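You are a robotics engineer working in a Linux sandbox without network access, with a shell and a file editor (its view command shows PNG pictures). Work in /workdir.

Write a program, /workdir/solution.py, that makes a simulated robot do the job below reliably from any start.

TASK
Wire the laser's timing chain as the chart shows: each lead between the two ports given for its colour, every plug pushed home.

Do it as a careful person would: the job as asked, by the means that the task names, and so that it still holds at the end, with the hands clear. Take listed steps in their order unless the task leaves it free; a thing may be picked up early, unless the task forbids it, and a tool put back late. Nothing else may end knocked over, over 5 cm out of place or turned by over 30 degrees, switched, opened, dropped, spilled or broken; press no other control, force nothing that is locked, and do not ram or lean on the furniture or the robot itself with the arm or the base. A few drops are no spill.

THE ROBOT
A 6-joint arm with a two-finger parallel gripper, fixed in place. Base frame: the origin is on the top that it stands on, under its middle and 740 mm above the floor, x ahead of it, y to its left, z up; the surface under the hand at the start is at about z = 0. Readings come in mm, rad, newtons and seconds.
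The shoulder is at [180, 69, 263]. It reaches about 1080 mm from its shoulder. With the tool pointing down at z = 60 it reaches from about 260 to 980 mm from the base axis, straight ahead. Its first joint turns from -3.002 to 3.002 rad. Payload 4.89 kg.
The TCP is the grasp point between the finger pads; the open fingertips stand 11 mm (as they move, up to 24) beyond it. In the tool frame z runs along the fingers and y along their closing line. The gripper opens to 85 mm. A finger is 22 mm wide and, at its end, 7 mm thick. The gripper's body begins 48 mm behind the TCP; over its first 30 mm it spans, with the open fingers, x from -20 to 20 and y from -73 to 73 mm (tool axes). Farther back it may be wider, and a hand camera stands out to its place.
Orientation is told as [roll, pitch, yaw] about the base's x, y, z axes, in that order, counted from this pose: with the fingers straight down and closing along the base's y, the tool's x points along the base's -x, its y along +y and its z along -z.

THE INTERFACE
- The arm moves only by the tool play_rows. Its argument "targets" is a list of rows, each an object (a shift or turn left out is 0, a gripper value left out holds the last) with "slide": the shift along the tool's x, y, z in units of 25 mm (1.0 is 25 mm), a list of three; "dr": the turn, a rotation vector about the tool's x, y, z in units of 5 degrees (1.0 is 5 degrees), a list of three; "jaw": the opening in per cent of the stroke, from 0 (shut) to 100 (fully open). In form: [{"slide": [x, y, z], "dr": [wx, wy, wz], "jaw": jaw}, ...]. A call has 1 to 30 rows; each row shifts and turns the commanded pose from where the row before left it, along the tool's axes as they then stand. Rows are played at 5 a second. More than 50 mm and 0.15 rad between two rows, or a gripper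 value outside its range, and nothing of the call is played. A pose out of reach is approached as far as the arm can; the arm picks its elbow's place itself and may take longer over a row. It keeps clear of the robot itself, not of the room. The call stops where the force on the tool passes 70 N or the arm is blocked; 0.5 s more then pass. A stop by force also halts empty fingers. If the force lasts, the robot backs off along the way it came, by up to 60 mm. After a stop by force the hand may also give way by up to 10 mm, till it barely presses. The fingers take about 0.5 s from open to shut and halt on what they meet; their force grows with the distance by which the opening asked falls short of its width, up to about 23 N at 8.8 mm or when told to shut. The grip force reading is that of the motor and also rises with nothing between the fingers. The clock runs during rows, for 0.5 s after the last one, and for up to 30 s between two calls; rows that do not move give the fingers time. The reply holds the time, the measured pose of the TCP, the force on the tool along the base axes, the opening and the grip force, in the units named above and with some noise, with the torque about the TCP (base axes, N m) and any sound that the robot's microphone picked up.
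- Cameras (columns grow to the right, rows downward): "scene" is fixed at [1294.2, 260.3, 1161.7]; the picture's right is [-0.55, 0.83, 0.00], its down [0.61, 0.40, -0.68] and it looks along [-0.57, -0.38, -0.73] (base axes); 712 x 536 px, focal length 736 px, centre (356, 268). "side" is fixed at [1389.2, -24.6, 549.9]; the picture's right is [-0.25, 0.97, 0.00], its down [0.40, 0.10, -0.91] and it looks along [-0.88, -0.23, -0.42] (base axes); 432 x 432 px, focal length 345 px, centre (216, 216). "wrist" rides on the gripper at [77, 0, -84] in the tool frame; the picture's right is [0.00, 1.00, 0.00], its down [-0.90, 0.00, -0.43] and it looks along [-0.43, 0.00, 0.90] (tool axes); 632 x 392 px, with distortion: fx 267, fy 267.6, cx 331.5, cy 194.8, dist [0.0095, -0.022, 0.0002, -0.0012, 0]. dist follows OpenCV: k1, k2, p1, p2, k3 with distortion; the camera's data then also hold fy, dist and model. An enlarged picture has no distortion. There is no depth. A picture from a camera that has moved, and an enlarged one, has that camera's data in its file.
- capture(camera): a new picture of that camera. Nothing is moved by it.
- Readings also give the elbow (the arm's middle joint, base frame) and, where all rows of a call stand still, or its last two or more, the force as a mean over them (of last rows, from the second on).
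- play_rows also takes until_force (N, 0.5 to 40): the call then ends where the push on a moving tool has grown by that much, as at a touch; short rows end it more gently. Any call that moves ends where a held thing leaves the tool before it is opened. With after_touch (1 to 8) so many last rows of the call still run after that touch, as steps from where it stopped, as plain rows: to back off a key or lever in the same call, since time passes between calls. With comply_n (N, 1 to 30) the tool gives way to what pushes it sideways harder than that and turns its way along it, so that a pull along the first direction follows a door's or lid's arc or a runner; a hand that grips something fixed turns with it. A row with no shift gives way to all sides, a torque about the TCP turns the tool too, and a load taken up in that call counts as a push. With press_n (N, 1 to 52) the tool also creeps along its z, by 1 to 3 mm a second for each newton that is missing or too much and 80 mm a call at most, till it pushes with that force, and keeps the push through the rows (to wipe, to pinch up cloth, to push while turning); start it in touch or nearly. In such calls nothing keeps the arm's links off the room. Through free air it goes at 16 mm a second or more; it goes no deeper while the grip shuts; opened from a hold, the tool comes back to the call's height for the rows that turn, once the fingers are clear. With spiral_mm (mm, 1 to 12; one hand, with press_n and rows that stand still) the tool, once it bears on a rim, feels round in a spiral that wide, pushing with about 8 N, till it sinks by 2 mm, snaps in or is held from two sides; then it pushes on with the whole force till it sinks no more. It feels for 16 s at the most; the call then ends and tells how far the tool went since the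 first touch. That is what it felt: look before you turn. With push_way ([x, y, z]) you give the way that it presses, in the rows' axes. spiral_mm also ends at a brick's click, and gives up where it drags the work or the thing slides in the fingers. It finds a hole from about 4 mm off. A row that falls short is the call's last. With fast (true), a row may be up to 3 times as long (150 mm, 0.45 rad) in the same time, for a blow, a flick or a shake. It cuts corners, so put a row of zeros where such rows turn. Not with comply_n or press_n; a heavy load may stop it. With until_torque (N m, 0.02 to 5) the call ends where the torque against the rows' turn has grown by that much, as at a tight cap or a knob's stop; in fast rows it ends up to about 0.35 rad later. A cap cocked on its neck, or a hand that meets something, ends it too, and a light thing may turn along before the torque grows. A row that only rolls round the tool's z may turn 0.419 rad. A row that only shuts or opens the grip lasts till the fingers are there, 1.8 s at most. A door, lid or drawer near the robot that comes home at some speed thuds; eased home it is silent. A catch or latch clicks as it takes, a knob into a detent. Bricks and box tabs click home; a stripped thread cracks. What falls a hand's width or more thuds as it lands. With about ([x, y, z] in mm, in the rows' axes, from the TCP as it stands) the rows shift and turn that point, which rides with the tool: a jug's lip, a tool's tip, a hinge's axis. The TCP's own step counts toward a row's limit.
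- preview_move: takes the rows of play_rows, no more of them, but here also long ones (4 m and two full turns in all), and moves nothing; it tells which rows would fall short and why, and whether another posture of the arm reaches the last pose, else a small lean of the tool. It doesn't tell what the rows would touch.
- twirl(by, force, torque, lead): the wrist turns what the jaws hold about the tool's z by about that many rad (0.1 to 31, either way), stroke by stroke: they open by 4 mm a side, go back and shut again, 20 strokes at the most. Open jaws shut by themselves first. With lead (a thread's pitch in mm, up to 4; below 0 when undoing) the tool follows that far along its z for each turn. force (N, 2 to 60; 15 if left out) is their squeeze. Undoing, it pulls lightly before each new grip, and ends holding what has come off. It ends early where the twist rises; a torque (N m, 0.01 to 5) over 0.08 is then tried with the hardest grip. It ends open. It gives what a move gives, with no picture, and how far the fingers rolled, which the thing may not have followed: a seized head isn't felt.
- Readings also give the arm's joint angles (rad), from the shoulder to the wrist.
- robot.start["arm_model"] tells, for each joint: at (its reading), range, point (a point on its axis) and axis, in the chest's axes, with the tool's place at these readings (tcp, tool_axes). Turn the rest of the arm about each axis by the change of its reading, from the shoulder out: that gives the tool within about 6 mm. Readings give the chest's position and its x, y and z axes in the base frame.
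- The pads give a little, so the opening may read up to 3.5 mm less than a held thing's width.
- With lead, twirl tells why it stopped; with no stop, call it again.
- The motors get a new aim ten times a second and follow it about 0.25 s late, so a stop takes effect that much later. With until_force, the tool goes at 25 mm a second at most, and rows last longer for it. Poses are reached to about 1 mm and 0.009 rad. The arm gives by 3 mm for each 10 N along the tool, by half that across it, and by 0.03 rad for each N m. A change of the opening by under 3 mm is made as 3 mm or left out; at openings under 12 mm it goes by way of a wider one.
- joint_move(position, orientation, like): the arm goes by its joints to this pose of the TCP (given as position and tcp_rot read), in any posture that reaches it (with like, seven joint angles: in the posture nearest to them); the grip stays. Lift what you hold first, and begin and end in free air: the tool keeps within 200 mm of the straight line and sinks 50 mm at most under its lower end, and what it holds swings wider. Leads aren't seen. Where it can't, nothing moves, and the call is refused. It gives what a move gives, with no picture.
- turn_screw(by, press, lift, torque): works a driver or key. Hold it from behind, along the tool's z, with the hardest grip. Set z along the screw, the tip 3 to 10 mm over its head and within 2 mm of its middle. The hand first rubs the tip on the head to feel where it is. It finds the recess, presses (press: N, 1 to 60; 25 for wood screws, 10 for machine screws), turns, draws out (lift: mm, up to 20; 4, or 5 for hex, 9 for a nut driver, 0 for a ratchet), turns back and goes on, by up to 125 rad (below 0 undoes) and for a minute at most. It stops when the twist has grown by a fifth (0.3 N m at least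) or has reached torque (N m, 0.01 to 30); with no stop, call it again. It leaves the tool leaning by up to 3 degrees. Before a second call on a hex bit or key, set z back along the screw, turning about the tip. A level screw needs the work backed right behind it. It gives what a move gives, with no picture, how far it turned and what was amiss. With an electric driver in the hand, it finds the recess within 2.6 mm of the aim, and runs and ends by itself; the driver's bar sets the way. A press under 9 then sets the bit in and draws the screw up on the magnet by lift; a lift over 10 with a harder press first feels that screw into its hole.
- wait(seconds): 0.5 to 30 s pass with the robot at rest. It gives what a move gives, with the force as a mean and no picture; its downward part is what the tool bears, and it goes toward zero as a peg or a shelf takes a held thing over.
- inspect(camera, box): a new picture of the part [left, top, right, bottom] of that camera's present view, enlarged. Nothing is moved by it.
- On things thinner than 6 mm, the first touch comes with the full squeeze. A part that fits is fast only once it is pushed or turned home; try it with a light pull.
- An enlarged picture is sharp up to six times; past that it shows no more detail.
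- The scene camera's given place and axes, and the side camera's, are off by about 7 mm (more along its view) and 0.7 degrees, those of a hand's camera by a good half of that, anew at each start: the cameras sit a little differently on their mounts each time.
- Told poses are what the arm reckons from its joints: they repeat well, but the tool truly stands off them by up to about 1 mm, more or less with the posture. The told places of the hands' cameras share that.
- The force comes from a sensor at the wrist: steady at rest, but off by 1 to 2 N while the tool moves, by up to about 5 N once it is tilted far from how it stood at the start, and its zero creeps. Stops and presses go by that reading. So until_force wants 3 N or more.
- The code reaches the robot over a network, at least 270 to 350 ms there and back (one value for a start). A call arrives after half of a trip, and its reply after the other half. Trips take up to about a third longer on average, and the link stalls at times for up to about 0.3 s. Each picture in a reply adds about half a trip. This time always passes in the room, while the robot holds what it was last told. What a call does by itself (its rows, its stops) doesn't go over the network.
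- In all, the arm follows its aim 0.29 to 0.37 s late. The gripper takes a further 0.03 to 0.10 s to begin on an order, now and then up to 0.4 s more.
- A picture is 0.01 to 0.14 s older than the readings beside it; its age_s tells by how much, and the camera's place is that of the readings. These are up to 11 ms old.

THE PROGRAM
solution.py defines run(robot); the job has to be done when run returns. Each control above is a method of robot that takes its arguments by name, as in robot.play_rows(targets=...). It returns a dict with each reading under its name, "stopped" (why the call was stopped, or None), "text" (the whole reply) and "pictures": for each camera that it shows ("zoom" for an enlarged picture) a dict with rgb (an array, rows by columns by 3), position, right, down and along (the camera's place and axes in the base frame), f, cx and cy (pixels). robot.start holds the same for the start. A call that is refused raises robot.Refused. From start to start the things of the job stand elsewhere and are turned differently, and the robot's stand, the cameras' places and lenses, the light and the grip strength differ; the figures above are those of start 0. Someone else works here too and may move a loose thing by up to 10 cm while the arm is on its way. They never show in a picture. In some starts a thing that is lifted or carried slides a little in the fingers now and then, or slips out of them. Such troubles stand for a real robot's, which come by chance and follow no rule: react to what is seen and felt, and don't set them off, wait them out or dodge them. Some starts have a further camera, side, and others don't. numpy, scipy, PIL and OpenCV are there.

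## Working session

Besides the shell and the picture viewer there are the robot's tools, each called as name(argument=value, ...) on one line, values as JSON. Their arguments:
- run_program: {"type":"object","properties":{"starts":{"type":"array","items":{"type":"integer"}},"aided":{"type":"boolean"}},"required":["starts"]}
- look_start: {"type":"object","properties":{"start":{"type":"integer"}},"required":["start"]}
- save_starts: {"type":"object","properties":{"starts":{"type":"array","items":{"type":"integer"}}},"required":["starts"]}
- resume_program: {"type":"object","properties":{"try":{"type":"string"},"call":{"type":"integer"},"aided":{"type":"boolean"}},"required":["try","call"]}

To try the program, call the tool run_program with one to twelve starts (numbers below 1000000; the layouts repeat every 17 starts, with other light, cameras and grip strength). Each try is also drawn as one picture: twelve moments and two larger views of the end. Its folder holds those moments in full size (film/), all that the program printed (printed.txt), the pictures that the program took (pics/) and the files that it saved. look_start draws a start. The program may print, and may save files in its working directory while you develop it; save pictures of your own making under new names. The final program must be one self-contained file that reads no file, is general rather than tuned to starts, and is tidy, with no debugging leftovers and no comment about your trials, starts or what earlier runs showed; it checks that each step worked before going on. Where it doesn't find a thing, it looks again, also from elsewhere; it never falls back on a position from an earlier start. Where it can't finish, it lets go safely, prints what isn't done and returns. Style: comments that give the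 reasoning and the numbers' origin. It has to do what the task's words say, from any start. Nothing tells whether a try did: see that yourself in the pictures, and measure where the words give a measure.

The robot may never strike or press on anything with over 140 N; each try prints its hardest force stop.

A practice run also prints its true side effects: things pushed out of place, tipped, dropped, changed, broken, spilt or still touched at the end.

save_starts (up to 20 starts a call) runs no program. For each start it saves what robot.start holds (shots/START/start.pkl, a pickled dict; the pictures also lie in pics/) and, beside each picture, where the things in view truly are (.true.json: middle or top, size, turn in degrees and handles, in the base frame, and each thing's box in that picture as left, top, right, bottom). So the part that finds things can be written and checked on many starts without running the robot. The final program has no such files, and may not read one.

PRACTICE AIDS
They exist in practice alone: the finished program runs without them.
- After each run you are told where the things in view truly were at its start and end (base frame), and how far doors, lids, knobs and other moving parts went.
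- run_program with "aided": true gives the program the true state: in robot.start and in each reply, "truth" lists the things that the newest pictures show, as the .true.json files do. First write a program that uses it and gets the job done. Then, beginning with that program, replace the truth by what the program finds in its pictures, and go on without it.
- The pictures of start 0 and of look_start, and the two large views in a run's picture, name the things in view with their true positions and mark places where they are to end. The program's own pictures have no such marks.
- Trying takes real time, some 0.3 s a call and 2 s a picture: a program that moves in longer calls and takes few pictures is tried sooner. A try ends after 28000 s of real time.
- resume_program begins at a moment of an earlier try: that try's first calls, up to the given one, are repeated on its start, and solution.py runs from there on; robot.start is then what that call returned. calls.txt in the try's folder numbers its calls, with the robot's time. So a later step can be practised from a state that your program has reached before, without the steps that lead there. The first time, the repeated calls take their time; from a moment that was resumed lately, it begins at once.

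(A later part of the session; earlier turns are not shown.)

```bash
cd /workdir/dev; cat parts/30_ports.py parts/40_arm.py
```

```text
# ---------------------------------------------------------------------------------- instruments and ports

# The row of instruments as coarse patches of colour: (u's, n's, z's, RGB) in the frame of the delay generator.
ROW_PATCHES = [
    (range(190, 330, 45), [-40, -100], [128], (90, 90, 95)),      # laser driver: top, front
    (range(190, 330, 45), [10], [60], (38, 40, 45)),
    (range(-105, 106, 35), [-15, -50], [104], (215, 215, 205)),   # delay generator: top, front
    (range(-105, 106, 35), [0], [25, 60], (165, 165, 152)),
    (range(-255, -150, 25), [-15, -50], [104], (120, 155, 130)),  # gate unit: top, front
    (range(-255, -150, 25), [0], [25, 60], (70, 100, 82)),
    (range(-480, -300, 35), [-15, -50], [144], (150, 160, 178)),  # oscilloscope: top, front, screen
    (range(-480, -300, 35), [0], [25], (135, 142, 155)),
    (range(-410, -300, 35), [0], [104], (30, 33, 38)),
    (range(-450, 130, 50), [40, 150], [0], (110, 115, 120)),      # the bench before them
]


def tones(rgb):
    """Lightness, greenness and warmth in logarithms: exposure and colour cast only add constants to them."""
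    red, green, blue = np.moveaxis(np.log(np.asarray(rgb, np.float32) + 8), -1, 0)
    return np.stack([(red + green + blue) / 3, green - (red + blue) / 2, red - blue], -1)


def guess_row(view):
    """The row's frame, to a few cm, from a fixed camera's picture, and how well it matches (1 at best)."""
    points = np.concatenate([grid(u, n, z) for u, n, z, _ in ROW_PATCHES]).astype(float)
    wanted = tones([rgb for u, n, z, rgb in ROW_PATCHES for _ in grid(u, n, z)])
    wanted = unit((wanted - wanted.mean(0)).T).T
    image = tones(blur(view.rgb, 1.5))

    def match(frames):
        x, y, cos, sin = frames[:, :1], frames[:, 1:2], np.cos(frames[:, 2:]), np.sin(frames[:, 2:])
        u, n, z = points.T
        seen = sample(image, view.project(np.stack([x + cos * u - sin * n, y + sin * u + cos * n, 0 * x + z], -1)))
        seen -= seen.mean(1, keepdims=True)
        return ((seen * wanted).sum(1) / (np.linalg.norm(seen, axis=1) + 1e-3)).mean(1)

    # Try the gate unit's green top at each of the greenest places within the arm's reach, in every turn.
    places = grid(np.arange(-700, 1100, 20.0), np.arange(-1100, 1100, 20.0), [INSTRUMENTS["gate unit"][2]])
    pixels = view.project(places)
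    green = np.where(view.shows(pixels), sample(blur(image[..., 1], 6.0), pixels), -1)
    places = places[np.argsort(-green)[:300]]
    tried = [np.column_stack([places[:, :2] - Frame(0, 0, turn).to_base([-205, -30, 0])[:2], np.full(300, turn)])
             for turn in np.radians(np.arange(-180, 180, 5))]
    best = np.concatenate(tried)[np.concatenate([match(frames) for frames in tried]).argmax()]
    near = best + grid(np.arange(-30, 31, 5), np.arange(-30, 31, 5), np.radians(np.arange(-6, 7, 1.5)))
    score = match(near)
    return Frame(*near[np.argsort(-score)[:20]].mean(0)), score.max()


def find_rings(view, frame, u_range, z_range):
    """Pixels of what looks like a port on this part of a panel's plane, the best first, with their scores."""
    step = 0.5
    us, zs = np.arange(u_range[0] - 7, u_range[1] + 7.1, step), np.arange(z_range[0] - 7, z_range[1] + 7.1, step)
    pixels = view.project(frame.to_base(grid(us, [0.0], zs))).reshape(len(us), len(zs), 2)
    light = sample(np.log(blur(view.rgb.mean(2), 0.7) + 10), pixels)
    radius = np.hypot(*np.mgrid[-14:15, -14:15]) * step
    inside = (radius <= 6.6).astype(np.float32)  # what lies outside the ring differs from panel to panel
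    wanted = blur(radius > HOLE_RADIUS, 1.5)
    wanted = (wanted - (wanted * inside).sum() / inside.sum()) * inside
    mean, square = (cv2.filter2D(v, -1, inside / inside.sum()) for v in (light, light * light))
    # The constant keeps faint mottling from scoring like a hole.
    spread = np.sqrt(np.maximum(square - mean * mean, 0) + 0.05 ** 2)
    score = cv2.filter2D(light, -1, wanted / np.linalg.norm(wanted)) / (spread * math.sqrt(inside.sum()))
    score[~view.shows(pixels, 2)] = 0
    score, pixels = score[14:-14, 14:-14], pixels[14:-14, 14:-14]
    return [(pixels[i, j], score[i, j]) for i, j in peaks(score, 0.7, 8)]


def centre_ring(view, frame, pixel):
    """The exact pixel of a port's middle, from the edges of its hole and ring; None if they don't fit."""
    ray, normal = view.ray(pixel), frame.axes[1]
    middle = view.place - ray * frame.to_local(view.place)[1] / (ray @ normal)
    light = np.log(blur(view.rgb.mean(2), max(0.6, 0.15 * view.scale(middle))) + 10)
    angles = np.linspace(0, math.tau, 48, endpoint=False)
    spokes = np.outer(np.cos(angles), frame.axes[0]) + np.outer(np.sin(angles), UP)
    for reach in (1.5, 0.8):
        offsets = np.linspace(-reach, reach, 41)
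        rows, misses = [], []
        for index, (radius, sign) in enumerate([(HOLE_RADIUS, 1), (RING_RADIUS, -1)]):
            profile = sample(light, view.project(middle + spokes[:, None] * (radius + offsets)[:, None]))
            slope = sign * np.gradient(profile, offsets, axis=1)
            best = slope.argmax(1)
            clear = (best > 0) & (best < 40) & (slope.max(1) > 0.08)
            # Unknowns: the middle's shift, and each edge's radius, which blur changes a little.
            rows.append(np.column_stack([np.cos(angles), np.sin(angles), np.tile(np.eye(2)[index], (48, 1))])[clear])
            misses.append(offsets[best][clear])
        rows, misses = np.concatenate(rows), np.concatenate(misses)
        if len(rows) < 36:
            return None
        fit = least_squares(lambda x: np.append(rows @ x - misses, x[2:]), np.zeros(4), loss="cauchy", f_scale=0.15)
        middle = middle + fit.x[0] * frame.axes[0] + fit.x[1] * UP
    return view.project(middle) if (np.abs(fit.fun[:-2]) < 0.3).sum() >= 36 else None


class Bench:
    """The instruments: where their ports are, and what room they leave to the arm."""

    def __init__(self, row):
        self.frames = {name: row.shifted(spec[0]) for name, spec in INSTRUMENTS.items()}
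        self.owner = {port: name for name, spec in INSTRUMENTS.items() for port in spec[3]}
        self.port_height = PORT_HEIGHT
        self.filled = set()  # the ports that have their plugs

    @property
    def row(self):
        return self.frames["delay generator"]

    def panel(self, port):
        return self.frames[self.owner[port]]

    def port(self, port):
        return self.panel(port).to_base([INSTRUMENTS[self.owner[port]][3][port], 0.0, self.port_height])

    def see_port(self, view, port, within):
        """The pixel of that port, sought so many mm around where it should be, or None."""
        panel = self.panel(port)
        u, _, z = panel.to_local(self.port(port))
        for pixel, _ in find_rings(view, panel, (u - within, u + within), (z - within, z + within))[:2]:
            pixel = centre_ring(view, panel, pixel)
            if pixel is not None:
                return pixel
        return None

    def fit_row(self, view):
        """Shift and turn the row so that its pattern of ports lies on the rings in a wide picture."""
        rings = find_rings(view, self.row, (-520, 200), (-20, 100))[:60]
        if len(rings) < 5:
            return False
        spots = view.at_height(np.array([pixel for pixel, _ in rings]), PORT_HEIGHT)
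        us = np.array([middle + u for name, (middle, _, _, ports, _) in INSTRUMENTS.items()
                       for u in ports.values() if name != "laser driver"])
        best, best_score = None, 4.0  # five ports at least: fewer could be shifted along the row by a port
        for (a, b), (ua, ub) in itertools.product(itertools.permutations(spots, 2), itertools.combinations(us, 2)):
            if not 80 < ua - ub < 280 or abs(math.dist(a, b) / (ua - ub) - 1) > 0.04:
                continue
            turn = math.atan2(a[1] - b[1], a[0] - b[0])
            frame = Frame(*((a + b) / 2 - level(turn) * (ua + ub) / 2)[:2], turn)
            if abs(wrap(turn - self.row.turn)) > deg(15) or math.hypot(frame.x - self.row.x, frame.y - self.row.y) > 110:
                continue
            miss = np.linalg.norm(frame.to_base(grid(us, [0], [PORT_HEIGHT]))[:, None] - spots, axis=2).min(1)
            score = np.maximum(1 - (miss / 8) ** 2, 0).sum()
            if score > best_score:
                best, best_score = frame, score
        if best is not None:
            self.frames = Bench(best).frames
        return best is not None

    def fit_instrument(self, view, name):
        """Place an instrument, which may stand out of line, by its pattern of ports in a wide picture."""
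        frame, us = self.frames[name], list(INSTRUMENTS[name][3].values())
        rings = find_rings(view, frame, (-170, 170), (-50, 100))[:30]
        spots = np.array([view.at_height(pixel, self.port_height) for pixel, _ in rings])
        scores = np.array([score for _, score in rings])
        best, best_score = None, 0.7 * (len(us) - 0.5)  # all of its ports have to be there
        for a, b in itertools.permutations(spots, 2):
            turn = math.atan2(a[1] - b[1], a[0] - b[0])
            found = Frame(*((a + b) / 2 - level(turn) * (us[0] + us[-1]) / 2)[:2], turn)
            u, n, _ = frame.to_local([found.x, found.y, 0])
            if abs(math.dist(a, b) / (us[0] - us[-1]) - 1) > 0.05 or abs(wrap(turn - frame.turn)) > deg(35) \
                    or abs(u) > 110 or abs(n) > 110:
                continue
            miss = np.linalg.norm(found.to_base(grid(us, [0], [self.port_height]))[:, None] - spots, axis=2)
            # Among equally good patterns, take the one nearest to the instrument's place in the row.
            score = (scores * (miss < 4)).max(1).sum() - math.hypot(u, n) / 1000
            if score > best_score:
                best, best_score = found, score
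        if best is not None:
            self.frames[name] = best
        return best is not None

    def adjust(self, sightings):
        """Fit the instruments' frames and the hand camera's error to (view, port, pixel) sightings.

        Returns that error and each sighting's miss in mm.
        """
        views = list({id(view): view for view, _, _ in sightings}.values())
        # Each instrument is counted from the row's frame, so one that isn't seen yet moves with the row.
        others = [name for name in self.frames if self.frames[name] is not self.row]
        start = np.concatenate([np.zeros(6), [PORT_HEIGHT, self.row.x, self.row.y, self.row.turn]] + [
            [*self.row.to_local([f.x, f.y, 0])[:2], f.turn - self.row.turn] for f in map(self.frames.get, others)])
        # The camera's error is told as about 0.4 degrees and 4 mm, and more along its view.
        spread = np.concatenate([[deg(0.4)] * 3, [4.0, 4.0, 10.0], [0.5, 20.0, 20.0, deg(5)]] + [[15.0, 15.0, deg(5)]] * 3)

        def misses(x):
            for view in views:
                view.correct(x[:6])
            self.port_height, row = x[6], Frame(*x[7:10])
            self.frames["delay generator"] = row
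            for name, (u, n, turn) in zip(others, x[10:].reshape(-1, 3)):
                self.frames[name] = Frame(*row.to_base([u, n, 0])[:2], row.turn + turn)
            ports = {port: self.port(port) for port in self.owner}
            return np.array([(view.project(ports[port]) - pixel) / view.scale(ports[port])
                             for view, port, pixel in sightings])

        fit = least_squares(lambda x: np.append(misses(x).ravel() / 0.3, (x - start) / spread), start,
                            x_scale=spread, loss="soft_l1", f_scale=2.0)
        return fit.x[:6], np.linalg.norm(misses(fit.x), axis=1)

    def distance(self, points, enough=200.0):
        """Each point's distance from the instruments, their knobs and plugs, and the chart, or `enough` if more."""
        shape, points = np.shape(points)[:-1], np.reshape(points, (-1, 3))
        # The chart's lower edge is 85 mm behind the panels and 165 mm up; it leans back by over 30 degrees.
        _, n, z = self.row.to_local(points).T
        least = np.minimum(np.maximum(n + 80, (n + 80) * math.cos(deg(30)) + (z - 165) * math.sin(deg(30))), enough)
        for name, (_, width, height, ports, knobs) in INSTRUMENTS.items():
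            boxes = [([0, -INSTRUMENT_DEPTH / 2, 0], [width / 2, INSTRUMENT_DEPTH / 2, height])]
            boxes += [([u, 0, z], [KNOB_RADIUS, KNOB_LENGTH, KNOB_RADIUS]) for u, z in knobs]
            boxes += [([ports[port], 0, PORT_HEIGHT], [PLUG_RADIUS, BOOT_END - PIN_END, PLUG_RADIUS])
                      for port in self.filled & ports.keys()]
            local = self.frames[name].to_local(points)
            near = (np.abs(local[:, 0]) < width / 2 + enough) & (local[:, 1] < BOOT_END + enough) & (z < height + enough)
            for box in boxes if near.any() else ():
                least[near] = np.minimum(least[near], from_box(local[near], *box))
        return least.reshape(shape)


# ------------------------------------------------------------------------------------------------ the arm

TOOL_DOWN = np.diag([-1.0, 1.0, -1.0])
UPPER_ARM, FOREARM = 425.0, 392.0  # as the arm's model tells them, like the wrist's offsets in `Links`

# The robot stops its parts short of one another. The least distances that it allows between their centre lines were
# fitted to previews of moves, to about 3 mm: from the upper arm, the forearm, the column, the mast and the foot plate.
KEPT_APART = {
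    "forearm": (None, None, 148, 80, 63),
    "first wrist": (None, None, 120, 100, 75),
    "second wrist": (144, None, None, 100, None),
    "hand": (120, 107, 110, 90, 57),
    "knuckles": (70, 69, 80, 60, 30),
    "camera": (70, 40, 80, 60, 31),
    "fingers": (None, None, None, None, 12),
}
MAST = np.array([-98.0, -168.0, 0.0])
PLATE = ([0.0, -37.5, 78.0], [141.0, 167.5, 18.0])  # its middle and half its size
# Shifts and turns that are tried on a pose to get it clear of something; none is downward, where the leads lie.
NUDGES = np.random.default_rng(0).normal(size=(60, 6)) * [30, 30, 25, 0.25, 0.15, 0.1]
NUDGES[:, 2] = np.abs(NUDGES[:, 2])


@dataclass(frozen=True)
class Pose:
    """A pose of the TCP. The camera is at the hand's back, and `heading` is the level way to its front.

    `tilt` swings the fingers forward from straight down; `roll` then turns the hand about the heading.
    """
    place: np.ndarray
    heading: float
    tilt: float = 0.0
    roll: float = 0.0

    @staticmethod
    def of(place, axes):
        heading, roll, pitch = Rotation.from_matrix(axes @ TOOL_DOWN).as_euler("ZXY")
        return Pose(np.array(place, float), heading, -pitch, roll)

    @cached_property
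    def axes(self):
        """The tool's axes as columns."""
        return tool_axes([self])[0]

    def to_base(self, tool_points):
        return self.place + np.asarray(tool_points) @ self.axes.T

    def to_tool(self, points):
        return (np.asarray(points) - self.place) @ self.axes

    def moved(self, shift, heading=0.0, tilt=0.0, roll=0.0):
< truncated lines 269-283 >
....place - self.place) * share, (other.heading - self.heading) * share,
                          (other.tilt - self.tilt) * share, (other.roll - self.roll) * share)


def tool_axes(poses):
    return Rotation.from_euler("ZXY", [(pose.heading, pose.roll, -pose.tilt) for pose in poses]).as_matrix() @ TOOL_DOWN


def steps_along(start, way, step, turn):
    """Poses along the way, at most so far and so much turned from one another."""
    steps = []
    for a, b in zip([start] + way, way):
        count = max(1, math.ceil(math.dist(a.place, b.place) / step), math.ceil(a.turn_to(b) / turn))
        steps += [a.toward(b, (i + 1) / count) for i in range(count)]
    return steps


def rows_for(start, steps):
    return [{"slide": (a.to_tool(b.place) / 25).tolist(),
             "dr": (Rotation.from_matrix(a.axes.T @ b.axes).as_rotvec() / deg(5)).tolist()}
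            for a, b in zip([start] + steps, steps)]


def box_points(xs, ys, zs):
    """Points about 6 mm apart on the surface of a box."""
    points = grid(*(np.linspace(a, b, 2 + int(abs(b - a) / 6)) for a, b in (xs, ys, zs)))
    return points[((points == points.min(0)) | (points == points.max(0))).any(1)]


@cache
def hand_points(opening):
    """The hand's outline in the tool frame, for openings up to 45 mm, measured on pictures from its sides."""
    y = opening / 2
    finger = np.concatenate([
        box_points((-11, 11), (y, y + FINGER_THICKNESS), (-13, FINGER_END)),  # pad
        box_points((-7, 7), (y + FINGER_THICKNESS, y + 13), (-13, 17)),       # its back
        box_points((-15, 15), (y, y + 18), (-38, -13)),                       # lower knuckle
        box_points((-20, 20), (0, y + 14), (-88, -38)),                       # inner link
        box_points((-14, 14), (y + 18, y + 35), (-45, -19)),                  # outer link, in two steps
        box_points((-14, 14), (y + 18, 62 + y / 3), (-80, -42)),
    ])
    angle, z = grid(np.linspace(0, math.tau, 32), np.linspace(-200, -100, 11)).T
    return np.concatenate([finger, finger * [1, -1, 1],
                           np.column_stack([40 * np.cos(angle), 40 * np.sin(angle), z]),  # body
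                           box_points((-53.5, -32), (-18, 18), (-123, -83)),              # box at the front
                           box_points((64, 98), (-15, 15), (-118, -82))])                 # camera


class Links:
    """Where the arm's joints are, with the elbow up, in each of these poses."""

    def __init__(self, arm, poses):
        self.places, self.axes = np.array([pose.place for pose in poses]), tool_axes(poses)
        along, closing = self.axes[..., 2], self.axes[..., 1]
        self.wrist = self.places - along * arm.tool_length  # where the last two axes cross
        x, y, _ = (self.wrist - arm.pivot).T
        self.swing = np.arctan2(y, x) - np.arcsin(np.minimum(134 / np.maximum(np.hypot(x, y), 1), 1))
        self.side = np.column_stack([-np.sin(self.swing), np.cos(self.swing), 0 * x])  # the shoulder's axis
        inward = unit(np.cross(self.side, along))
        zero = np.cross(along, inward)
        self.twist = np.arctan2(dot(np.cross(zero, closing), along), dot(zero, closing))  # the last joint's angle
        self.fifth = self.wrist + 100 * inward
        self.fourth = self.fifth - 127 * self.side
        self.shoulder = arm.pivot + 7 * self.side
        self.span = np.linalg.norm(self.fourth - self.shoulder, axis=1)
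        lift = np.arccos(np.clip((UPPER_ARM ** 2 + self.span ** 2 - FOREARM ** 2) / (2 * UPPER_ARM * self.span), -1, 1))
        out = unit(self.fourth - self.shoulder)
        self.elbow = self.shoulder + UPPER_ARM * (np.cos(lift) * out.T + np.sin(lift) * np.cross(out, self.side).T).T

    def to_base(self, tool_points):
        """An array of poses by points by coordinates."""
        return self.places[:, None] + np.asarray(tool_points, float) @ self.axes.transpose(0, 2, 1)


def between(start, end, count):
    return np.linspace(start, end, count, axis=1)


class Arm:
    """Moves the arm by poses, and takes the hand camera's pictures."""

    def __init__(self, robot):
        self.robot = robot
        self.reading = robot.start
        model = robot.start["arm_model"]
        points, axes = np.array(model["point"]), np.array(model["axis"])
        self.pivot = points[0] + robot.start["chest position"]
        self.tool_length = math.dist(points[5] + axes[5] * ((points[6] - points[5]) @ axes[5]), model["tcp"])
        self.twist_limit = model["range"][6][1] - deg(2)
        self.wide = View(robot.start["pictures"]["wrist"])
        self.camera_place = self.now.to_tool(self.wide.told_place)
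        self.camera_axes = self.wide.told_axes @ self.now.axes
        self.camera_error = np.zeros(6)
        self.bench = None
        self.held = None  # the plug between the fingers, in the tool frame

    @property
    def now(self):
        axes = Rotation.from_euler("xyz", self.reading["tcp_rot"]).as_matrix() @ TOOL_DOWN
        return self.unwound([Pose.of(self.reading["position"], axes)])[0]

    @property
    def force(self):
        return np.array(self.reading.get("mean force", self.reading["ft_force"]), float)

    @property
    def width(self):
        return self.reading["grip_width"]

    def unwound(self, poses):
        """The poses with their headings counted so that going evenly between them keeps the last joint in range."""
        links = Links(self, poses)
        return [replace(pose, heading=heading + wrap(pose.heading - heading))
                for pose, heading in zip(poses, links.swing - links.twist)]

    # ---- what is in the way

    def clearance(self, poses, opening=OPEN, enough=20.0):
        """How far the hand, its plug and the wrist stay from everything but loose leads, in each pose."""
        links, hand = Links(self, poses), hand_points(round(opening))
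        if self.held is not None:
            hand = np.concatenate([hand, self.held.at(np.array([0.0, BOOT_END]))])
        points = links.to_base(hand)
        # The wrist's housings, as balls of 55 mm radius.
        balls = np.concatenate([between(links.wrist, links.fifth, 3), between(links.fifth, links.fourth - 13 * links.side, 3)], 1)
        return np.min([self.bench.distance(points, enough).min(1),
                       points[:, hand[:, 2] < -13, 2].min(1),  # only the pads may come near the bench top
                       np.minimum(self.bench.distance(balls, enough + 55), balls[..., 2]).min(1) - 55], 0)

    def leeway(self, poses):
        """How far the arm stays from where it would meet itself or a joint's end, in each pose."""
        links = Links(self, poses)
        elbow, fourth = links.elbow - 21 * links.side, links.fourth - 21 * links.side
        parts = {"forearm": between(elbow, fourth, 12),
                 "first wrist": between(links.fourth - 10 * links.side, links.fifth - 5 * links.side, 5),
                 "second wrist": between(links.fifth + 0.09 * (links.wrist - links.fifth), links.wrist, 4),
                 "hand": links.to_base(grid([0], [0], np.linspace(-20, 137, 5) - self.tool_length)),
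                 "knuckles": links.to_base(grid([0], [-46, 0, 46], [-46, -86])),
                 "camera": links.to_base([[77, 0, -100]]),
                 "fingers": links.to_base(grid([0], [-20, 20], [10]))}
        bodies = [(from_line, (links.shoulder + 130 * links.side)[:, None], (links.elbow + 130 * links.side)[:, None]),
                  (from_line, elbow[:, None], fourth[:, None]),
                  (from_line, self.pivot * [1, 1, 0], self.pivot - 12 * UP),
                  (from_line, MAST, MAST + 1500 * UP),
                  (from_box, *PLATE)]
        gaps = [distance(parts[name], *body).min(1) - least for name, leasts in KEPT_APART.items()
                for (distance, *body), least in zip(bodies, leasts) if least]
        return np.min(gaps + [UPPER_ARM + FOREARM - 15 - links.span, 150 * (self.twist_limit - np.abs(links.twist))], 0)

    def is_clear(self, poses, clearance, leeway=0.0, opening=OPEN):
        return self.leeway(poses).min() >= leeway and self.clearance(poses, opening, clearance + 1).min() >= clearance

    def reaches(self, way):
        """Whether the arm can follow this way. Where that is a near thing, the robot is asked."""
        start, way = self.now, self.unwound(way)
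        if self.leeway(steps_along(start, way, 15.0, 0.1)).min() > 12:
            return True
        for coarse in (1, 1.5, 2.5, 5, 10):  # a preview takes 30 rows at most
            steps = steps_along(start, way, 40 * coarse, 0.2 * coarse)
            if len(steps) <= 30:
                break
        try:
            return not self.robot.preview_move(targets=rows_for(start, steps)).get("would fall short")
        except self.robot.Refused:
            return False

    def route(self, start, goal, caution=5.0):
        """A way between two poses that keeps 12 mm off things and `caution` off the arm's limits; or None."""
        start, goal = self.unwound([start, goal])
        opening = min(max(self.width, OPEN), 45)

        def room(poses):
            return np.minimum(self.clearance(poses, opening), self.leeway(poses) + 12 - caution)

        # Either end may be in a tight place; from there the margin has to grow by and by.
        ends = list(zip((start, goal), room([start, goal]) - 1.5))

        def spare(poses):
            return room(poses) - [min(12, *(at_end + 0.05 * pose.apart(end) for end, at_end in ends)) for pose in poses]

        def mend(a, b, depth):
            """Go straight, or else round the worst place of the straight way."""
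            steps = steps_along(a, [b], 12.0, 0.08)
            spares = spare(steps)
            if spares.min() >= 0:
                return [b]
            for spread in (0.5, 1.2, 3)[:3 * depth]:
                trials = self.unwound([steps[spares.argmin()].moved(nudge[:3], *nudge[3:]) for nudge in spread * NUDGES])
                trials = list(itertools.compress(trials, spare(trials) >= 5 * spread))
                via = min(trials, key=lambda pose: a.apart(pose) + pose.apart(b), default=None)
                first = via and mend(a, via, depth - 1)
                second = first and mend(via, b, depth - 1)
                if second:
                    return first + second
            return None

        return mend(start, goal, 3)

    def way_to(self, goal, via=(), then=()):
        """A way by the poses `via` to the goal, from where the arm can go on by `then`; or None."""
        via = list(via)
        for caution in (5.0, 12.0):
            way = self.route(via[-1] if via else self.now, goal, caution)
            if not way:
                break
            if self.reaches(via + way + list(then)):
                return via + way
        return None

    # ---- moving

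    def _play(self, steps, jaw=None, **options):
        start = self.now
        while steps:
            part, steps = steps[:30], steps[30:]
            rows = rows_for(start, part)
            if jaw is not None:
                rows[0]["jaw"] = 100 * jaw / STROKE
            self.reading = self.robot.play_rows(targets=rows, **options)
            if self.reading["stopped"] or "short" in self.reading["text"]:
                return False
            start = part[-1]
        return True

    def move(self, way, step=45.0, **options):
        """Go through these poses, `step` mm a row; True if nothing stopped the arm."""
        # The arm lags by 0.3 s and would cut the corners, so it stands still for a row at each.
        way = [pose for pose in self.unwound(way) for _ in range(2)][:-1]
        return self._play(steps_along(self.now, way, step, 0.14), **options)

    def feel_along(self, way, limit):
        """Go through these poses unless something holds the hand back by `limit`; True if it got to the end."""
        steps = steps_along(self.now, self.unwound(way), 20.0, 0.14)
        while True:
            start, width = self.now, self.width
            if self._play(steps, until_force=limit):
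                return True
            # The sensor's zero wanders as the hand tilts. Such a stop doesn't come again at once, a real one does.
            now = self.now
            if not self.reading["stopped"] or start.apart(now) < 12 or self.width < width - 2:
                return False
            nearest = int(np.argmin([now.apart(pose) for pose in steps]))
            steps = steps_along(now, steps[min(nearest + 1, len(steps) - 1):], 25.0, 0.145)

    def grip(self, opening):
        self.reading = self.robot.play_rows(targets=[{"jaw": 100 * opening / STROKE}])

    def rest(self):
        """Stand still for a moment; the force then read is a mean."""
        self.reading = self.robot.wait(seconds=0.5)

    def travel(self, goals, clearance=15.0, **how):
        """Go to the first of these poses that is clear and in reach; True if the arm got there."""
        for goal in goals:
            way = self.way_to(goal) if self.is_clear([goal], clearance, 3) else None
            if way:
                return self.move(way, **how)
        return False

    # ---- looking

    def viewpoint(self, target, heading, elevation, distance, drop=0.0):
        """The pose that looks at the target along this heading, so steeply down and from so far.

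        The target then lies by `drop` off the picture's middle, away from the fingers.
        """
        steepness = math.atan2(self.camera_axes[2, 2], -self.camera_axes[2, 0])
        sight = level(heading) * math.cos(elevation) - UP * math.sin(elevation)
        return Pose(target, heading, steepness - elevation + drop).putting(self.camera_place, target - sight * distance)

    def look(self, points=None):
        """A picture of the hand camera, enlarged to these points if any are given, with the TCP's pose as `pose`."""
        box = None
        if points is not None:
            now = self.now
            self.wide.told_axes, self.wide.told_place = self.camera_axes @ now.axes.T, now.to_base(self.camera_place)
            self.wide.correct(self.camera_error)
            pixels, size = self.wide.project(np.reshape(points, (-1, 3))), np.array(self.wide.rgb.shape[1::-1])
            pixels = np.clip(pixels, 0, size)
            # Keep the picture's own proportions; enlarging more than six times shows nothing more.
            half = size * min(max((np.ptp(pixels, axis=0) / size).max(), 1 / 6), 1) / 2
            middle = np.clip((pixels.min(0) + pixels.max(0)) / 2, half, size - half)
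            if half[0] < 0.4 * size[0]:
                box = [round(v) for v in (*(middle - half), *(middle + half))]
        if box:
            picture = self.robot.inspect(camera="wrist", box=box)["pictures"]["zoom"]
        else:
            picture = self.robot.capture(camera="wrist")["pictures"]["wrist"]
        view = View(picture, self.camera_error)
        axes = view.told_axes.T @ self.camera_axes
        view.pose = Pose.of(view.told_place - axes @ self.camera_place, axes)
        return view
```

```bash
cd /workdir/dev; cat parts/50_plugs.py parts/60_survey.py
```

```text
# -------------------------------------------------------------------------------------------------- plugs

# The leads' hues against the grey bench, as angles in the plane of `chroma`. They scatter by 5 degrees.
HUES = {"red": deg(2), "orange": deg(29), "yellow": deg(56), "green": deg(135), "blue": deg(-141)}


def chroma(rgb):
    """Colour without lightness, as complex numbers. It is made of logarithms, so a cast only adds a constant."""
    red, green, blue = np.moveaxis(np.log(np.asarray(rgb, np.float32) + 12), -1, 0)
    return red - (green + blue) / 2 + 0.866j * (green - blue)


def ink(rgb, colour, cast):
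    """How strongly each pixel has a lead's colour: about 0.5 to 1 on it. For white it is the lightness."""
    tint = chroma(rgb) - cast
    if colour == "white":
        return (np.log(rgb.mean(-1) + 12) - 1.5 * np.maximum(np.abs(tint) - 0.12, 0)).astype(np.float32)
    tint = tint * np.exp(-1j * HUES[colour])
    tolerance = deg(30 if colour in ("green", "blue") else 14)  # red, orange and yellow are 27 degrees apart
    return (np.abs(tint) * np.exp(-(np.angle(tint) / tolerance) ** 4)).astype(np.float32)


@dataclass(eq=False)
class Plug:
    colour: str
    tip: np.ndarray
    axis: np.ndarray  # from the cable toward the tip
    score: float = 0.0
    view: View = None   # the picture from above that it was found in,
    cable: tuple = ()   # its cable as traced there,
    under: tuple = ()   # and the colours of the leads that lie on that

    def at(self, back):
        """The point of its axis so far behind the tip."""
        return self.tip - np.multiply.outer(back, self.axis)

    @property
    def middle(self):
        return self.at((COLLAR_END + BARREL_END) / 2)

    @property
    def heading(self):
        return math.atan2(self.axis[1], self.axis[0])

    @property
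    def pitch(self):
        return math.asin(self.axis[2])

    def in_tool(self, pose):
        return replace(self, tip=pose.to_tool(self.tip), axis=self.axis @ pose.axes)

    def in_base(self, pose):
        return replace(self, tip=pose.to_base(self.tip), axis=pose.axes @ self.axis)


def find_plugs(view, bench, cast):
    """The plugs that lie on the bench in a picture from above, to about 2 mm."""
    height, width = view.rgb.shape[:2]
    spots = view.at_height(grid(np.linspace(0, width, 9), np.linspace(0, height, 9)), PLUG_RADIUS)
    spots = bench.row.to_local(spots[np.linalg.norm(spots - view.place, axis=1) < 2.2 * view.place[2]])
    us, ns = (np.arange(low, high, 1.5) for low, high in zip(spots.min(0)[:2], spots.max(0)[:2]))
    places = bench.row.to_base(grid(us, ns, [PLUG_RADIUS])).reshape(len(us), len(ns), 3)
    pixels = view.project(places)
    rgb = sample(blur(view.rgb, max(0.5, 0.5 * view.scale(places.mean((0, 1))))), pixels)
    images = {}
    for colour in CHART:
        image = ink(rgb, colour, cast)
        if colour == "white":
            ground = cv2.medianBlur(rgb.mean(2).astype(np.uint8), 25)
            image = np.maximum(image - np.log(ground + np.float32(12)), 0)
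        image[~view.shows(pixels, 2)] = 0
        strength = cv2.dilate(blur(image, 1.3), np.ones((9, 9), np.uint8))
        images[colour] = np.minimum(image / np.maximum(strength, 0.2 if colour == "white" else 0.4), 1)
    # Where another lead shows, this one may lie under it.
    hidden = 0.6 * np.minimum(sum(images.values()), 1)
    # A plug from above, as points (behind the barrel's middle, aside) that have its colour or haven't.
    along = np.linspace(-10, 10, 7)
    parts = [grid(along, [-4.5, 4.5]), grid(np.linspace(14, 35, 8), [-1, 1]),  # barrel, boot and cable
             grid(along, [-9.5, 9.5]), grid([18, 22, 26], [-6.5, 6.5]),        # beside them
             grid([-33, -36, -39], [-1, 1]), grid([-15, -18], [-5, 5])]        # before the pin, collar
    weights = np.concatenate([np.full(len(part), weight / len(part))
                              for part, weight in zip(parts, (0.75, 0.25, -0.4, -0.3, -0.15, -0.2))])
    back, aside = np.concatenate(parts).T / 1.5
    found = []
    for colour, image in images.items():
        layers = np.dstack([np.maximum(image, hidden), image])
        # A barrel is the only part of a lead that is wide enough to stay strong under this blur.
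        for cell in peaks(blur(image, 2.7), 0.5, 4)[:12]:
            if bench.distance(places[tuple(cell)]) < 3:
                continue
            best = np.array([*cell, 0.0])
            for trials in (grid(np.arange(-6, 7, 1.5), np.arange(-6, 7, 1.5), np.radians(np.arange(0, 360, 12))),
                           grid(np.arange(-1.5, 1.6, 0.5), np.arange(-1.5, 1.6, 0.5), np.radians(np.arange(-9, 10, 3)))):
                row, column, turn = (best + trials).T[..., None]
                values = sample(layers, np.stack([column - back * np.sin(turn) + aside * np.cos(turn),
                                                  row - back * np.cos(turn) - aside * np.sin(turn)], -1))
                score = np.where(weights > 0, values[..., 0], values[..., 1]) @ weights
                best = best + trials[score.argmax()]
            axis = level(bench.row.turn + best[2])
            middle = bench.row.to_base([us[0] + 1.5 * best[0], ns[0] + 1.5 * best[1], PLUG_RADIUS])
            plug = Plug(colour, middle + axis * (COLLAR_END + BARREL_END) / 2, axis, float(score.max()), view)
            if plug.score > 0.6 and view.shows(view.project(plug.at([0, BOOT_END])), 4).all():
                found.append(plug)
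    return distinct(found)


def distinct(plugs):
    """The best of each group of findings that are too near together to be different plugs."""
    kept = []
    for plug in sorted(plugs, key=lambda plug: -plug.score):
        if all(math.dist(plug.middle[:2], other.middle[:2]) > 11 for other in kept):
            kept.append(plug)
    return kept


def mark_leads(view, cast):
    """Two layers for a picture from above: 1 where it shows a lead, and 1 where that is as thick as a plug."""
    rgb = blur(view.rgb, 1.0)
    light = rgb.mean(2)
    ground = cv2.medianBlur(light.astype(np.uint8), 41)
    leads = ((np.abs(chroma(rgb) - cast) > 0.3) | (light + 12 > 1.3 * (ground + 12.0))).astype(np.float32)
    size = 2 * round(4 * view.focal[0] / view.place[2]) + 1  # 8 mm on the bench
    return np.dstack([leads, cv2.morphologyEx(leads, cv2.MORPH_OPEN, cv2.getStructuringElement(cv2.MORPH_ELLIPSE, (size, size)))])


def trace_cable(plug, cast, length=220.0, step=10.0):
    """Points and forward directions of the cable behind a plug, as far as its picture shows it."""
    view = plug.view
    image = blur(ink(blur(view.rgb, 0.7), plug.colour, cast), 0.8)
    # A cable is what stands out from its surroundings as a thin line.
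    image = np.minimum(cv2.morphologyEx(image, cv2.MORPH_TOPHAT, np.ones((15, 15), np.uint8)), 0.4)
    place, heading, trace = plug.at(BOOT_END), plug.heading + math.pi, []
    # Look three steps ahead along arcs, so that the trace goes straight on where cables cross.
    arcs = grid(np.radians(np.arange(-16, 17, 2)), np.arange(-0.02, 0.021, 0.005))
    ahead = np.arange(1, 3 * step + 1)
    while len(trace) * step < length:
        headings = heading + arcs[:, :1] + arcs[:, 1:] * ahead
        points = place + np.cumsum(np.stack([np.cos(headings), np.sin(headings), 0 * headings], -1), axis=1)
        pixels = view.project(points)
        score = (sample(image, pixels) * view.shows(pixels, 2)).mean(1) - 0.1 * np.abs(arcs[:, 0])
        best = score.argmax()
        if score[best] < 0.13:
            break
        place, heading = points[best, int(step) - 1], headings[best, int(step) - 1]
        trace.append((place, -level(heading)))
    return trace


def lying_across(view, colour, line, cast):
    """The colours of the leads that hide a part of this line of a lead in a picture from above."""
    points = np.concatenate([np.linspace(a, b, 10, endpoint=False) for a, b in zip(line, line[1:])])
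    pixels = view.project(points)
    rgb = sample(blur(view.rgb, 0.7), pixels)
    inks = {other: ink(rgb, other, cast) for other in HUES}
    inks["white"] = 0.45 * sample(view.leads, pixels)[:, 0] - np.abs(chroma(rgb) - cast) + 0.15
    shown = np.where(np.max(list(inks.values()), 0) > 0.4, np.argmax(list(inks.values()), 0), -1)
    return {other for index, other in enumerate(inks) if other != colour and (shown == index).sum() >= 3}


def plug_edges():
    """A plug's edges as rows (part, behind the tip, radius, angle round from the camera's side, way, in ink).

    The colour, or else the lightness, falls off across an edge: way 0 is sideways, 1 toward the tip, -1 back.
    """
    sides, arc = [-math.pi / 2, math.pi / 2], np.radians(np.linspace(-60, 60, 13))
    boot = grid(np.linspace(44, 51, 6), sides)
    return np.concatenate([
        grid([0], np.linspace(19, 39, 11), [PLUG_RADIUS], [-math.pi / 2], [0], [1]),   # the barrel's sides
        grid([1], np.linspace(19, 39, 11), [PLUG_RADIUS], [math.pi / 2], [0], [1]),
        grid([2], [COLLAR_END], [PLUG_RADIUS], arc, [1], [1]),                         # its border with the collar
        [(3, back, np.interp(back, [BARREL_END, BOOT_END], BOOT_RADII), side, 0, 1) for back, side in boot],
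        grid([4], [BARREL_END - 0.2], [PLUG_RADIUS - 0.2], arc, [-1], [0]),            # its shaded rear face
        grid([5], [BARREL_END], [BOOT_RADII[0]], arc[::2], [1], [0]),
        grid([6], [BOOT_END], [BOOT_RADII[1]], arc[::2], [-1], [0]),                   # the boot's shaded end
    ])


PLUG_EDGES = plug_edges()


def edge_pixels(plug, view, outward=0.0):
    """Where the view shows the plug's edges, or points so far across them."""
    _, back, radius, angle, way, _ = PLUG_EDGES.T
    middle = plug.at(back)
    toward = view.place - middle
    toward -= np.outer(toward @ plug.axis, plug.axis)
    distance = np.linalg.norm(toward, axis=1)
    angle = np.where(way == 0, np.sign(angle) * np.arccos(radius / distance), angle)  # where the ray grazes
    spoke = unit(toward) * np.cos(angle)[:, None] + np.cross(plug.axis, unit(toward)) * np.sin(angle)[:, None]
    across = np.where(way[:, None] == 0, spoke, np.outer(way, plug.axis))
    return view.project(middle + spoke * radius[:, None] + across * outward)


def fit_plug(guess, views, cast, spread, up=UP, reaches=(4.0, 2.0, 1.0)):
    """Fit a plug to its edges in enlarged pictures; its score is the share of each part's edges that are met.

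    `spread` tells how far the guess may be out: along, aside and up (mm), in heading and in pitch.
    """
    aside = unit(np.cross(up, guess.axis))
    axes = np.array([guess.axis, aside, np.cross(guess.axis, aside)])

    def placed(x):
        axis = unit(np.array([1.0, x[3], x[4]]) @ axes)
        return replace(guess, tip=guess.middle + x[:3] @ axes + axis * (COLLAR_END + BARREL_END) / 2, axis=axis)

    images = []
    for view in views:
        rgb = blur(view.rgb, max(0.7, 0.15 * view.scale(guess.middle)))
        images.append((ink(rgb, guess.colour, cast), np.log(rgb.mean(2) + 12)))
    part, in_ink = PLUG_EDGES[:, 0], PLUG_EDGES[:, 5:] > 0
    x = np.zeros(5)
    for reach in reaches:
        plug, marks = placed(x), []
        for view, (inked, light) in zip(views, images):
            pixels, scale = edge_pixels(plug, view), view.scale(plug.middle)
            normals = unit(edge_pixels(plug, view, 0.1) - pixels)
            offsets = np.linspace(-reach, reach, 61)
            line = pixels[:, None] + normals[:, None] * offsets[:, None] * scale
            fall = -np.gradient(np.where(in_ink, sample(inked, line), sample(light, line)), offsets, axis=1)
            best = fall.argmax(1)
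            clear = (best > 0) & (best < 60) & (fall.max(1) > 0.12) & view.shows(pixels, 3)
            marks.append((view, line[np.arange(len(line)), best], normals / scale, clear))

        def misses(x):
            plug = placed(x)
            return np.array([np.where(clear, ((edge_pixels(plug, view) - found) * normals).sum(1), 9.0)
                             for view, found, normals, clear in marks])

        # The edges count by Cauchy's weights, so that a cable across the plug doesn't drag the fit.
        soft = 0.2 * reach
        fit = least_squares(lambda x: np.append(np.sign(m := misses(x)) * np.sqrt(np.log1p((m / soft) ** 2)), x / spread),
                            x, x_scale=spread)
        x = fit.x
    met = np.abs(misses(x)) < 0.5
    return replace(placed(x), score=np.array([met[:, part == index].mean() for index in np.unique(part)]))


def held_edges():
    """The edges that a plug shows between the pads: points (behind the tip, aside, up), and points just across them."""
    def circle(back, radius, angles, further, wider):
        angles = np.radians(angles)
        return [np.column_stack([0 * angles + b, r * np.sin(angles), r * np.cos(angles)])
                for b, r in ((back, radius), (back + further, radius + wider))]

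    flank = np.linspace(85, 130, 6)
    parts = [circle(COLLAR_END, PLUG_RADIUS, np.linspace(-65, 65, 19), -0.1, 0.1),
             circle(BARREL_END - 0.5, PLUG_RADIUS - 0.12, np.linspace(-60, 60, 13), -0.1, 0.1),
             circle(BARREL_END - 0.5, PLUG_RADIUS - 0.12, np.append(flank, -flank), 0, 0.1)]
    parts += [circle(back, np.interp(back, [BARREL_END, BOOT_END], BOOT_RADII) - 0.1, np.array([-90, 90]), 0, 0.1)
              for back in np.linspace(47.5, 51.5, 5)]
    return [np.concatenate(points) for points in zip(*parts)]


def fit_held(guess, view, cast, reach=1.0):
    """Fit a held plug, in the tool frame, to a picture; its score is how clearly its edges show, from 0 to 1.

    The pads leave it free to slide along (10 mm), to sink (5 mm) and to swing (24 degrees): `reach` scales these.
    """
    edges, across = held_edges()
    pivot = guess.at(30.0)
    tilt = math.asin(guess.axis[2])

    def frames(x):
        along, rise, swing, aside = np.atleast_2d(x).T
        axis = np.column_stack([-np.cos(tilt + swing), 0 * swing, np.sin(tilt + swing)])
        up = np.cross([0, -1, 0], axis)
        return pivot + axis * (30 + along[:, None]) + up * rise[:, None] + np.outer(aside, [0, 1, 0]), axis, up

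    def pixels(x, points):
        tip, axis, up = (v[:, None] for v in frames(x))
        return view.project(view.pose.to_base(tip - axis * points[:, :1] + points[:, 1:2] * [0, 1, 0] + up * points[:, 2:]))

    best = np.zeros(4)
    scale = view.scale(view.pose.to_base(pivot))
    # Seen from the camera, sinking looks much like sliding back; only the plug's size tells them apart.
    sight = unit(pivot - view.pose.to_tool(view.place))
    sight = np.array([sight @ guess.axis, sight @ np.cross([0, -1, 0], guess.axis), 0, 0])
    ways = np.array([[-sight[1], sight[0], 0, 0], sight, [0, 0, deg(3), 0], [0, 0, 0, 1]])
    for soft, counts, steps in ((0.5, (round(14 * reach), round(3 * reach), round(11 * reach), 1), (0.5, 2.5, 0.7, 0.7)),
                                (0.25, (3, 4, 4, 2), (0.2, 1.0, 0.25, 0.25)), (0.15, (2, 4, 3, 2), (0.1, 0.4, 0.12, 0.1))):
        rgb = blur(view.rgb, soft * scale)
        image = np.dstack([np.log(rgb + 12), ink(rgb, guess.colour, cast)])
        trials = best + grid(*(np.arange(-count, count + 1) * step for count, step in zip(counts, steps))) @ ways
        normals = unit(pixels(best, across) - pixels(best, edges)) * soft * scale
        places = pixels(trials, edges)
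        fall = sample(image, places - normals) - sample(image, places + normals)
        # Light and shade vary, so any change counts; but at the collar it has to be the lead's colour that ends.
        contrast = np.where(edges[:, 0] == COLLAR_END, 2 * np.maximum(fall[..., 3], 0), np.linalg.norm(fall[..., :3], axis=-1))
        clear = (contrast / (contrast + 0.35)).mean(1)
        index = (clear - np.abs(trials @ np.linalg.inv(ways)) @ [0.002, 0.006, 0.005, 0]).argmax()  # the least slip wins a tie
        best = trials[index]
    tip, axis, _ = frames(best)
    return Plug(guess.colour, tip[0], axis[0], clear[index])


# --------------------------------------------------------------------------------------------- the survey

class Unfinished(Exception):
    """The job can't be carried on."""


def around(point, radius):
    return point + grid(*[[-radius, radius]] * 3)


def survey(arm):
    """Find the instruments and their ports, and calibrate the hand camera on them."""
    robot = arm.robot
    guesses = [guess_row(View(picture)) for name, picture in robot.start["pictures"].items() if name != "wrist"]
    for row, _ in sorted(guesses, key=lambda guess: -guess[1]):
        bench = arm.bench = Bench(row)
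        # Stay far off at first: this guess may be 50 mm out.
        for u, elevation in ((-80, 38), (-20, 46), (-140, 42)):
            target = row.to_base([u, 0, PORT_HEIGHT])
            if arm.travel([arm.viewpoint(target, row.inward - deg(aside), deg(elevation), 330) for aside in (0, 15, 30)],
                          clearance=70, jaw=STROKE) \
                    and bench.fit_row(arm.look(row.to_base(grid([u - 220, u + 220], [0], [0, 80])))):
                break
        else:
            continue
        break
    else:
        raise Unfinished("the instruments were not found")

    for name in ("oscilloscope", "gate unit", "laser driver"):
        frame = bench.frames[name]
        target = frame.to_base([0, 10, PORT_HEIGHT])
        for aside, elevation, distance in ((0, 45, 280), (-25, 42, 290), (-45, 38, 310), (-15, 55, 330), (15, 50, 300)):
            if arm.travel([arm.viewpoint(target, frame.inward + deg(aside), deg(elevation), distance)], clearance=60) \
                    and bench.fit_instrument(arm.look(frame.to_base(grid([-120, 120], [-30, 60], [PORT_HEIGHT]))), name):
                break
        else:
            raise Unfinished(f"the {name}'s ports were not found")

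    # Views from different sides and heights tell the camera's error apart from the ports' places.
    # (ports, turn from straight on, elevation, distance)
    stations = [(("LAMP", "Q-SWITCH"), -25, 35, 220), (("LAMP", "Q-SWITCH"), 35, 35, 220),
                (("A", "B", "C", "D", "E"), 35, 38, 250), (("A", "B", "C", "D", "E"), 0, 60, 250),
                (("A", "B", "C", "D", "E"), -40, 30, 240), (("D", "E", "GATE", "MONITOR"), 0, 38, 210),
                (("GATE", "MONITOR"), -40, 32, 200), (("CH 1", "CH 2", "TRIG"), -50, 28, 270),
                (("CH 1", "CH 2", "TRIG"), -10, 50, 240)]
    sightings = []

    def sight(ports, aside, elevation, distance):
        places = np.array([bench.port(port) for port in ports])
        goals = [arm.viewpoint(places.mean(0), bench.panel(ports[0]).inward + deg(aside - more), deg(elevation + up),
                               distance + back, deg(drop))
                 for more, up, back, drop in ((0, 0, 0, 0), (15, 5, 20, 0), (25, 10, 30, -10), (35, 10, 60, -15))]
        if arm.travel(goals, clearance=25):
            view = arm.look([around(place, 20) for place in places])
            pixels = {port: bench.see_port(view, port, 15) for port in ports}
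            sightings.extend((view, port, pixel) for port, pixel in pixels.items() if pixel is not None)

    for count, station in enumerate(stations):
        sight(*station)
        if count > 2 and sightings:
            arm.camera_error, _ = bench.adjust(sightings)
    for aside, elevation in ((-20, 45), (10, 42), (-35, 40), (None, None)):
        arm.camera_error, misses = bench.adjust(sightings)
        good = [port for (_, port, _), miss in zip(sightings, misses) if miss < 1.5]
        unsure = [ports for _, _, _, ports, _ in INSTRUMENTS.values() if sum(good.count(port) > 1 for port in ports) < 2]
        if not unsure:
            return bench
        if aside is None:
            raise Unfinished(f"the ports {[port for ports in unsure for port in ports]} were not seen well")
        for ports in unsure:
            sight(tuple(ports), aside, elevation, 240)
```

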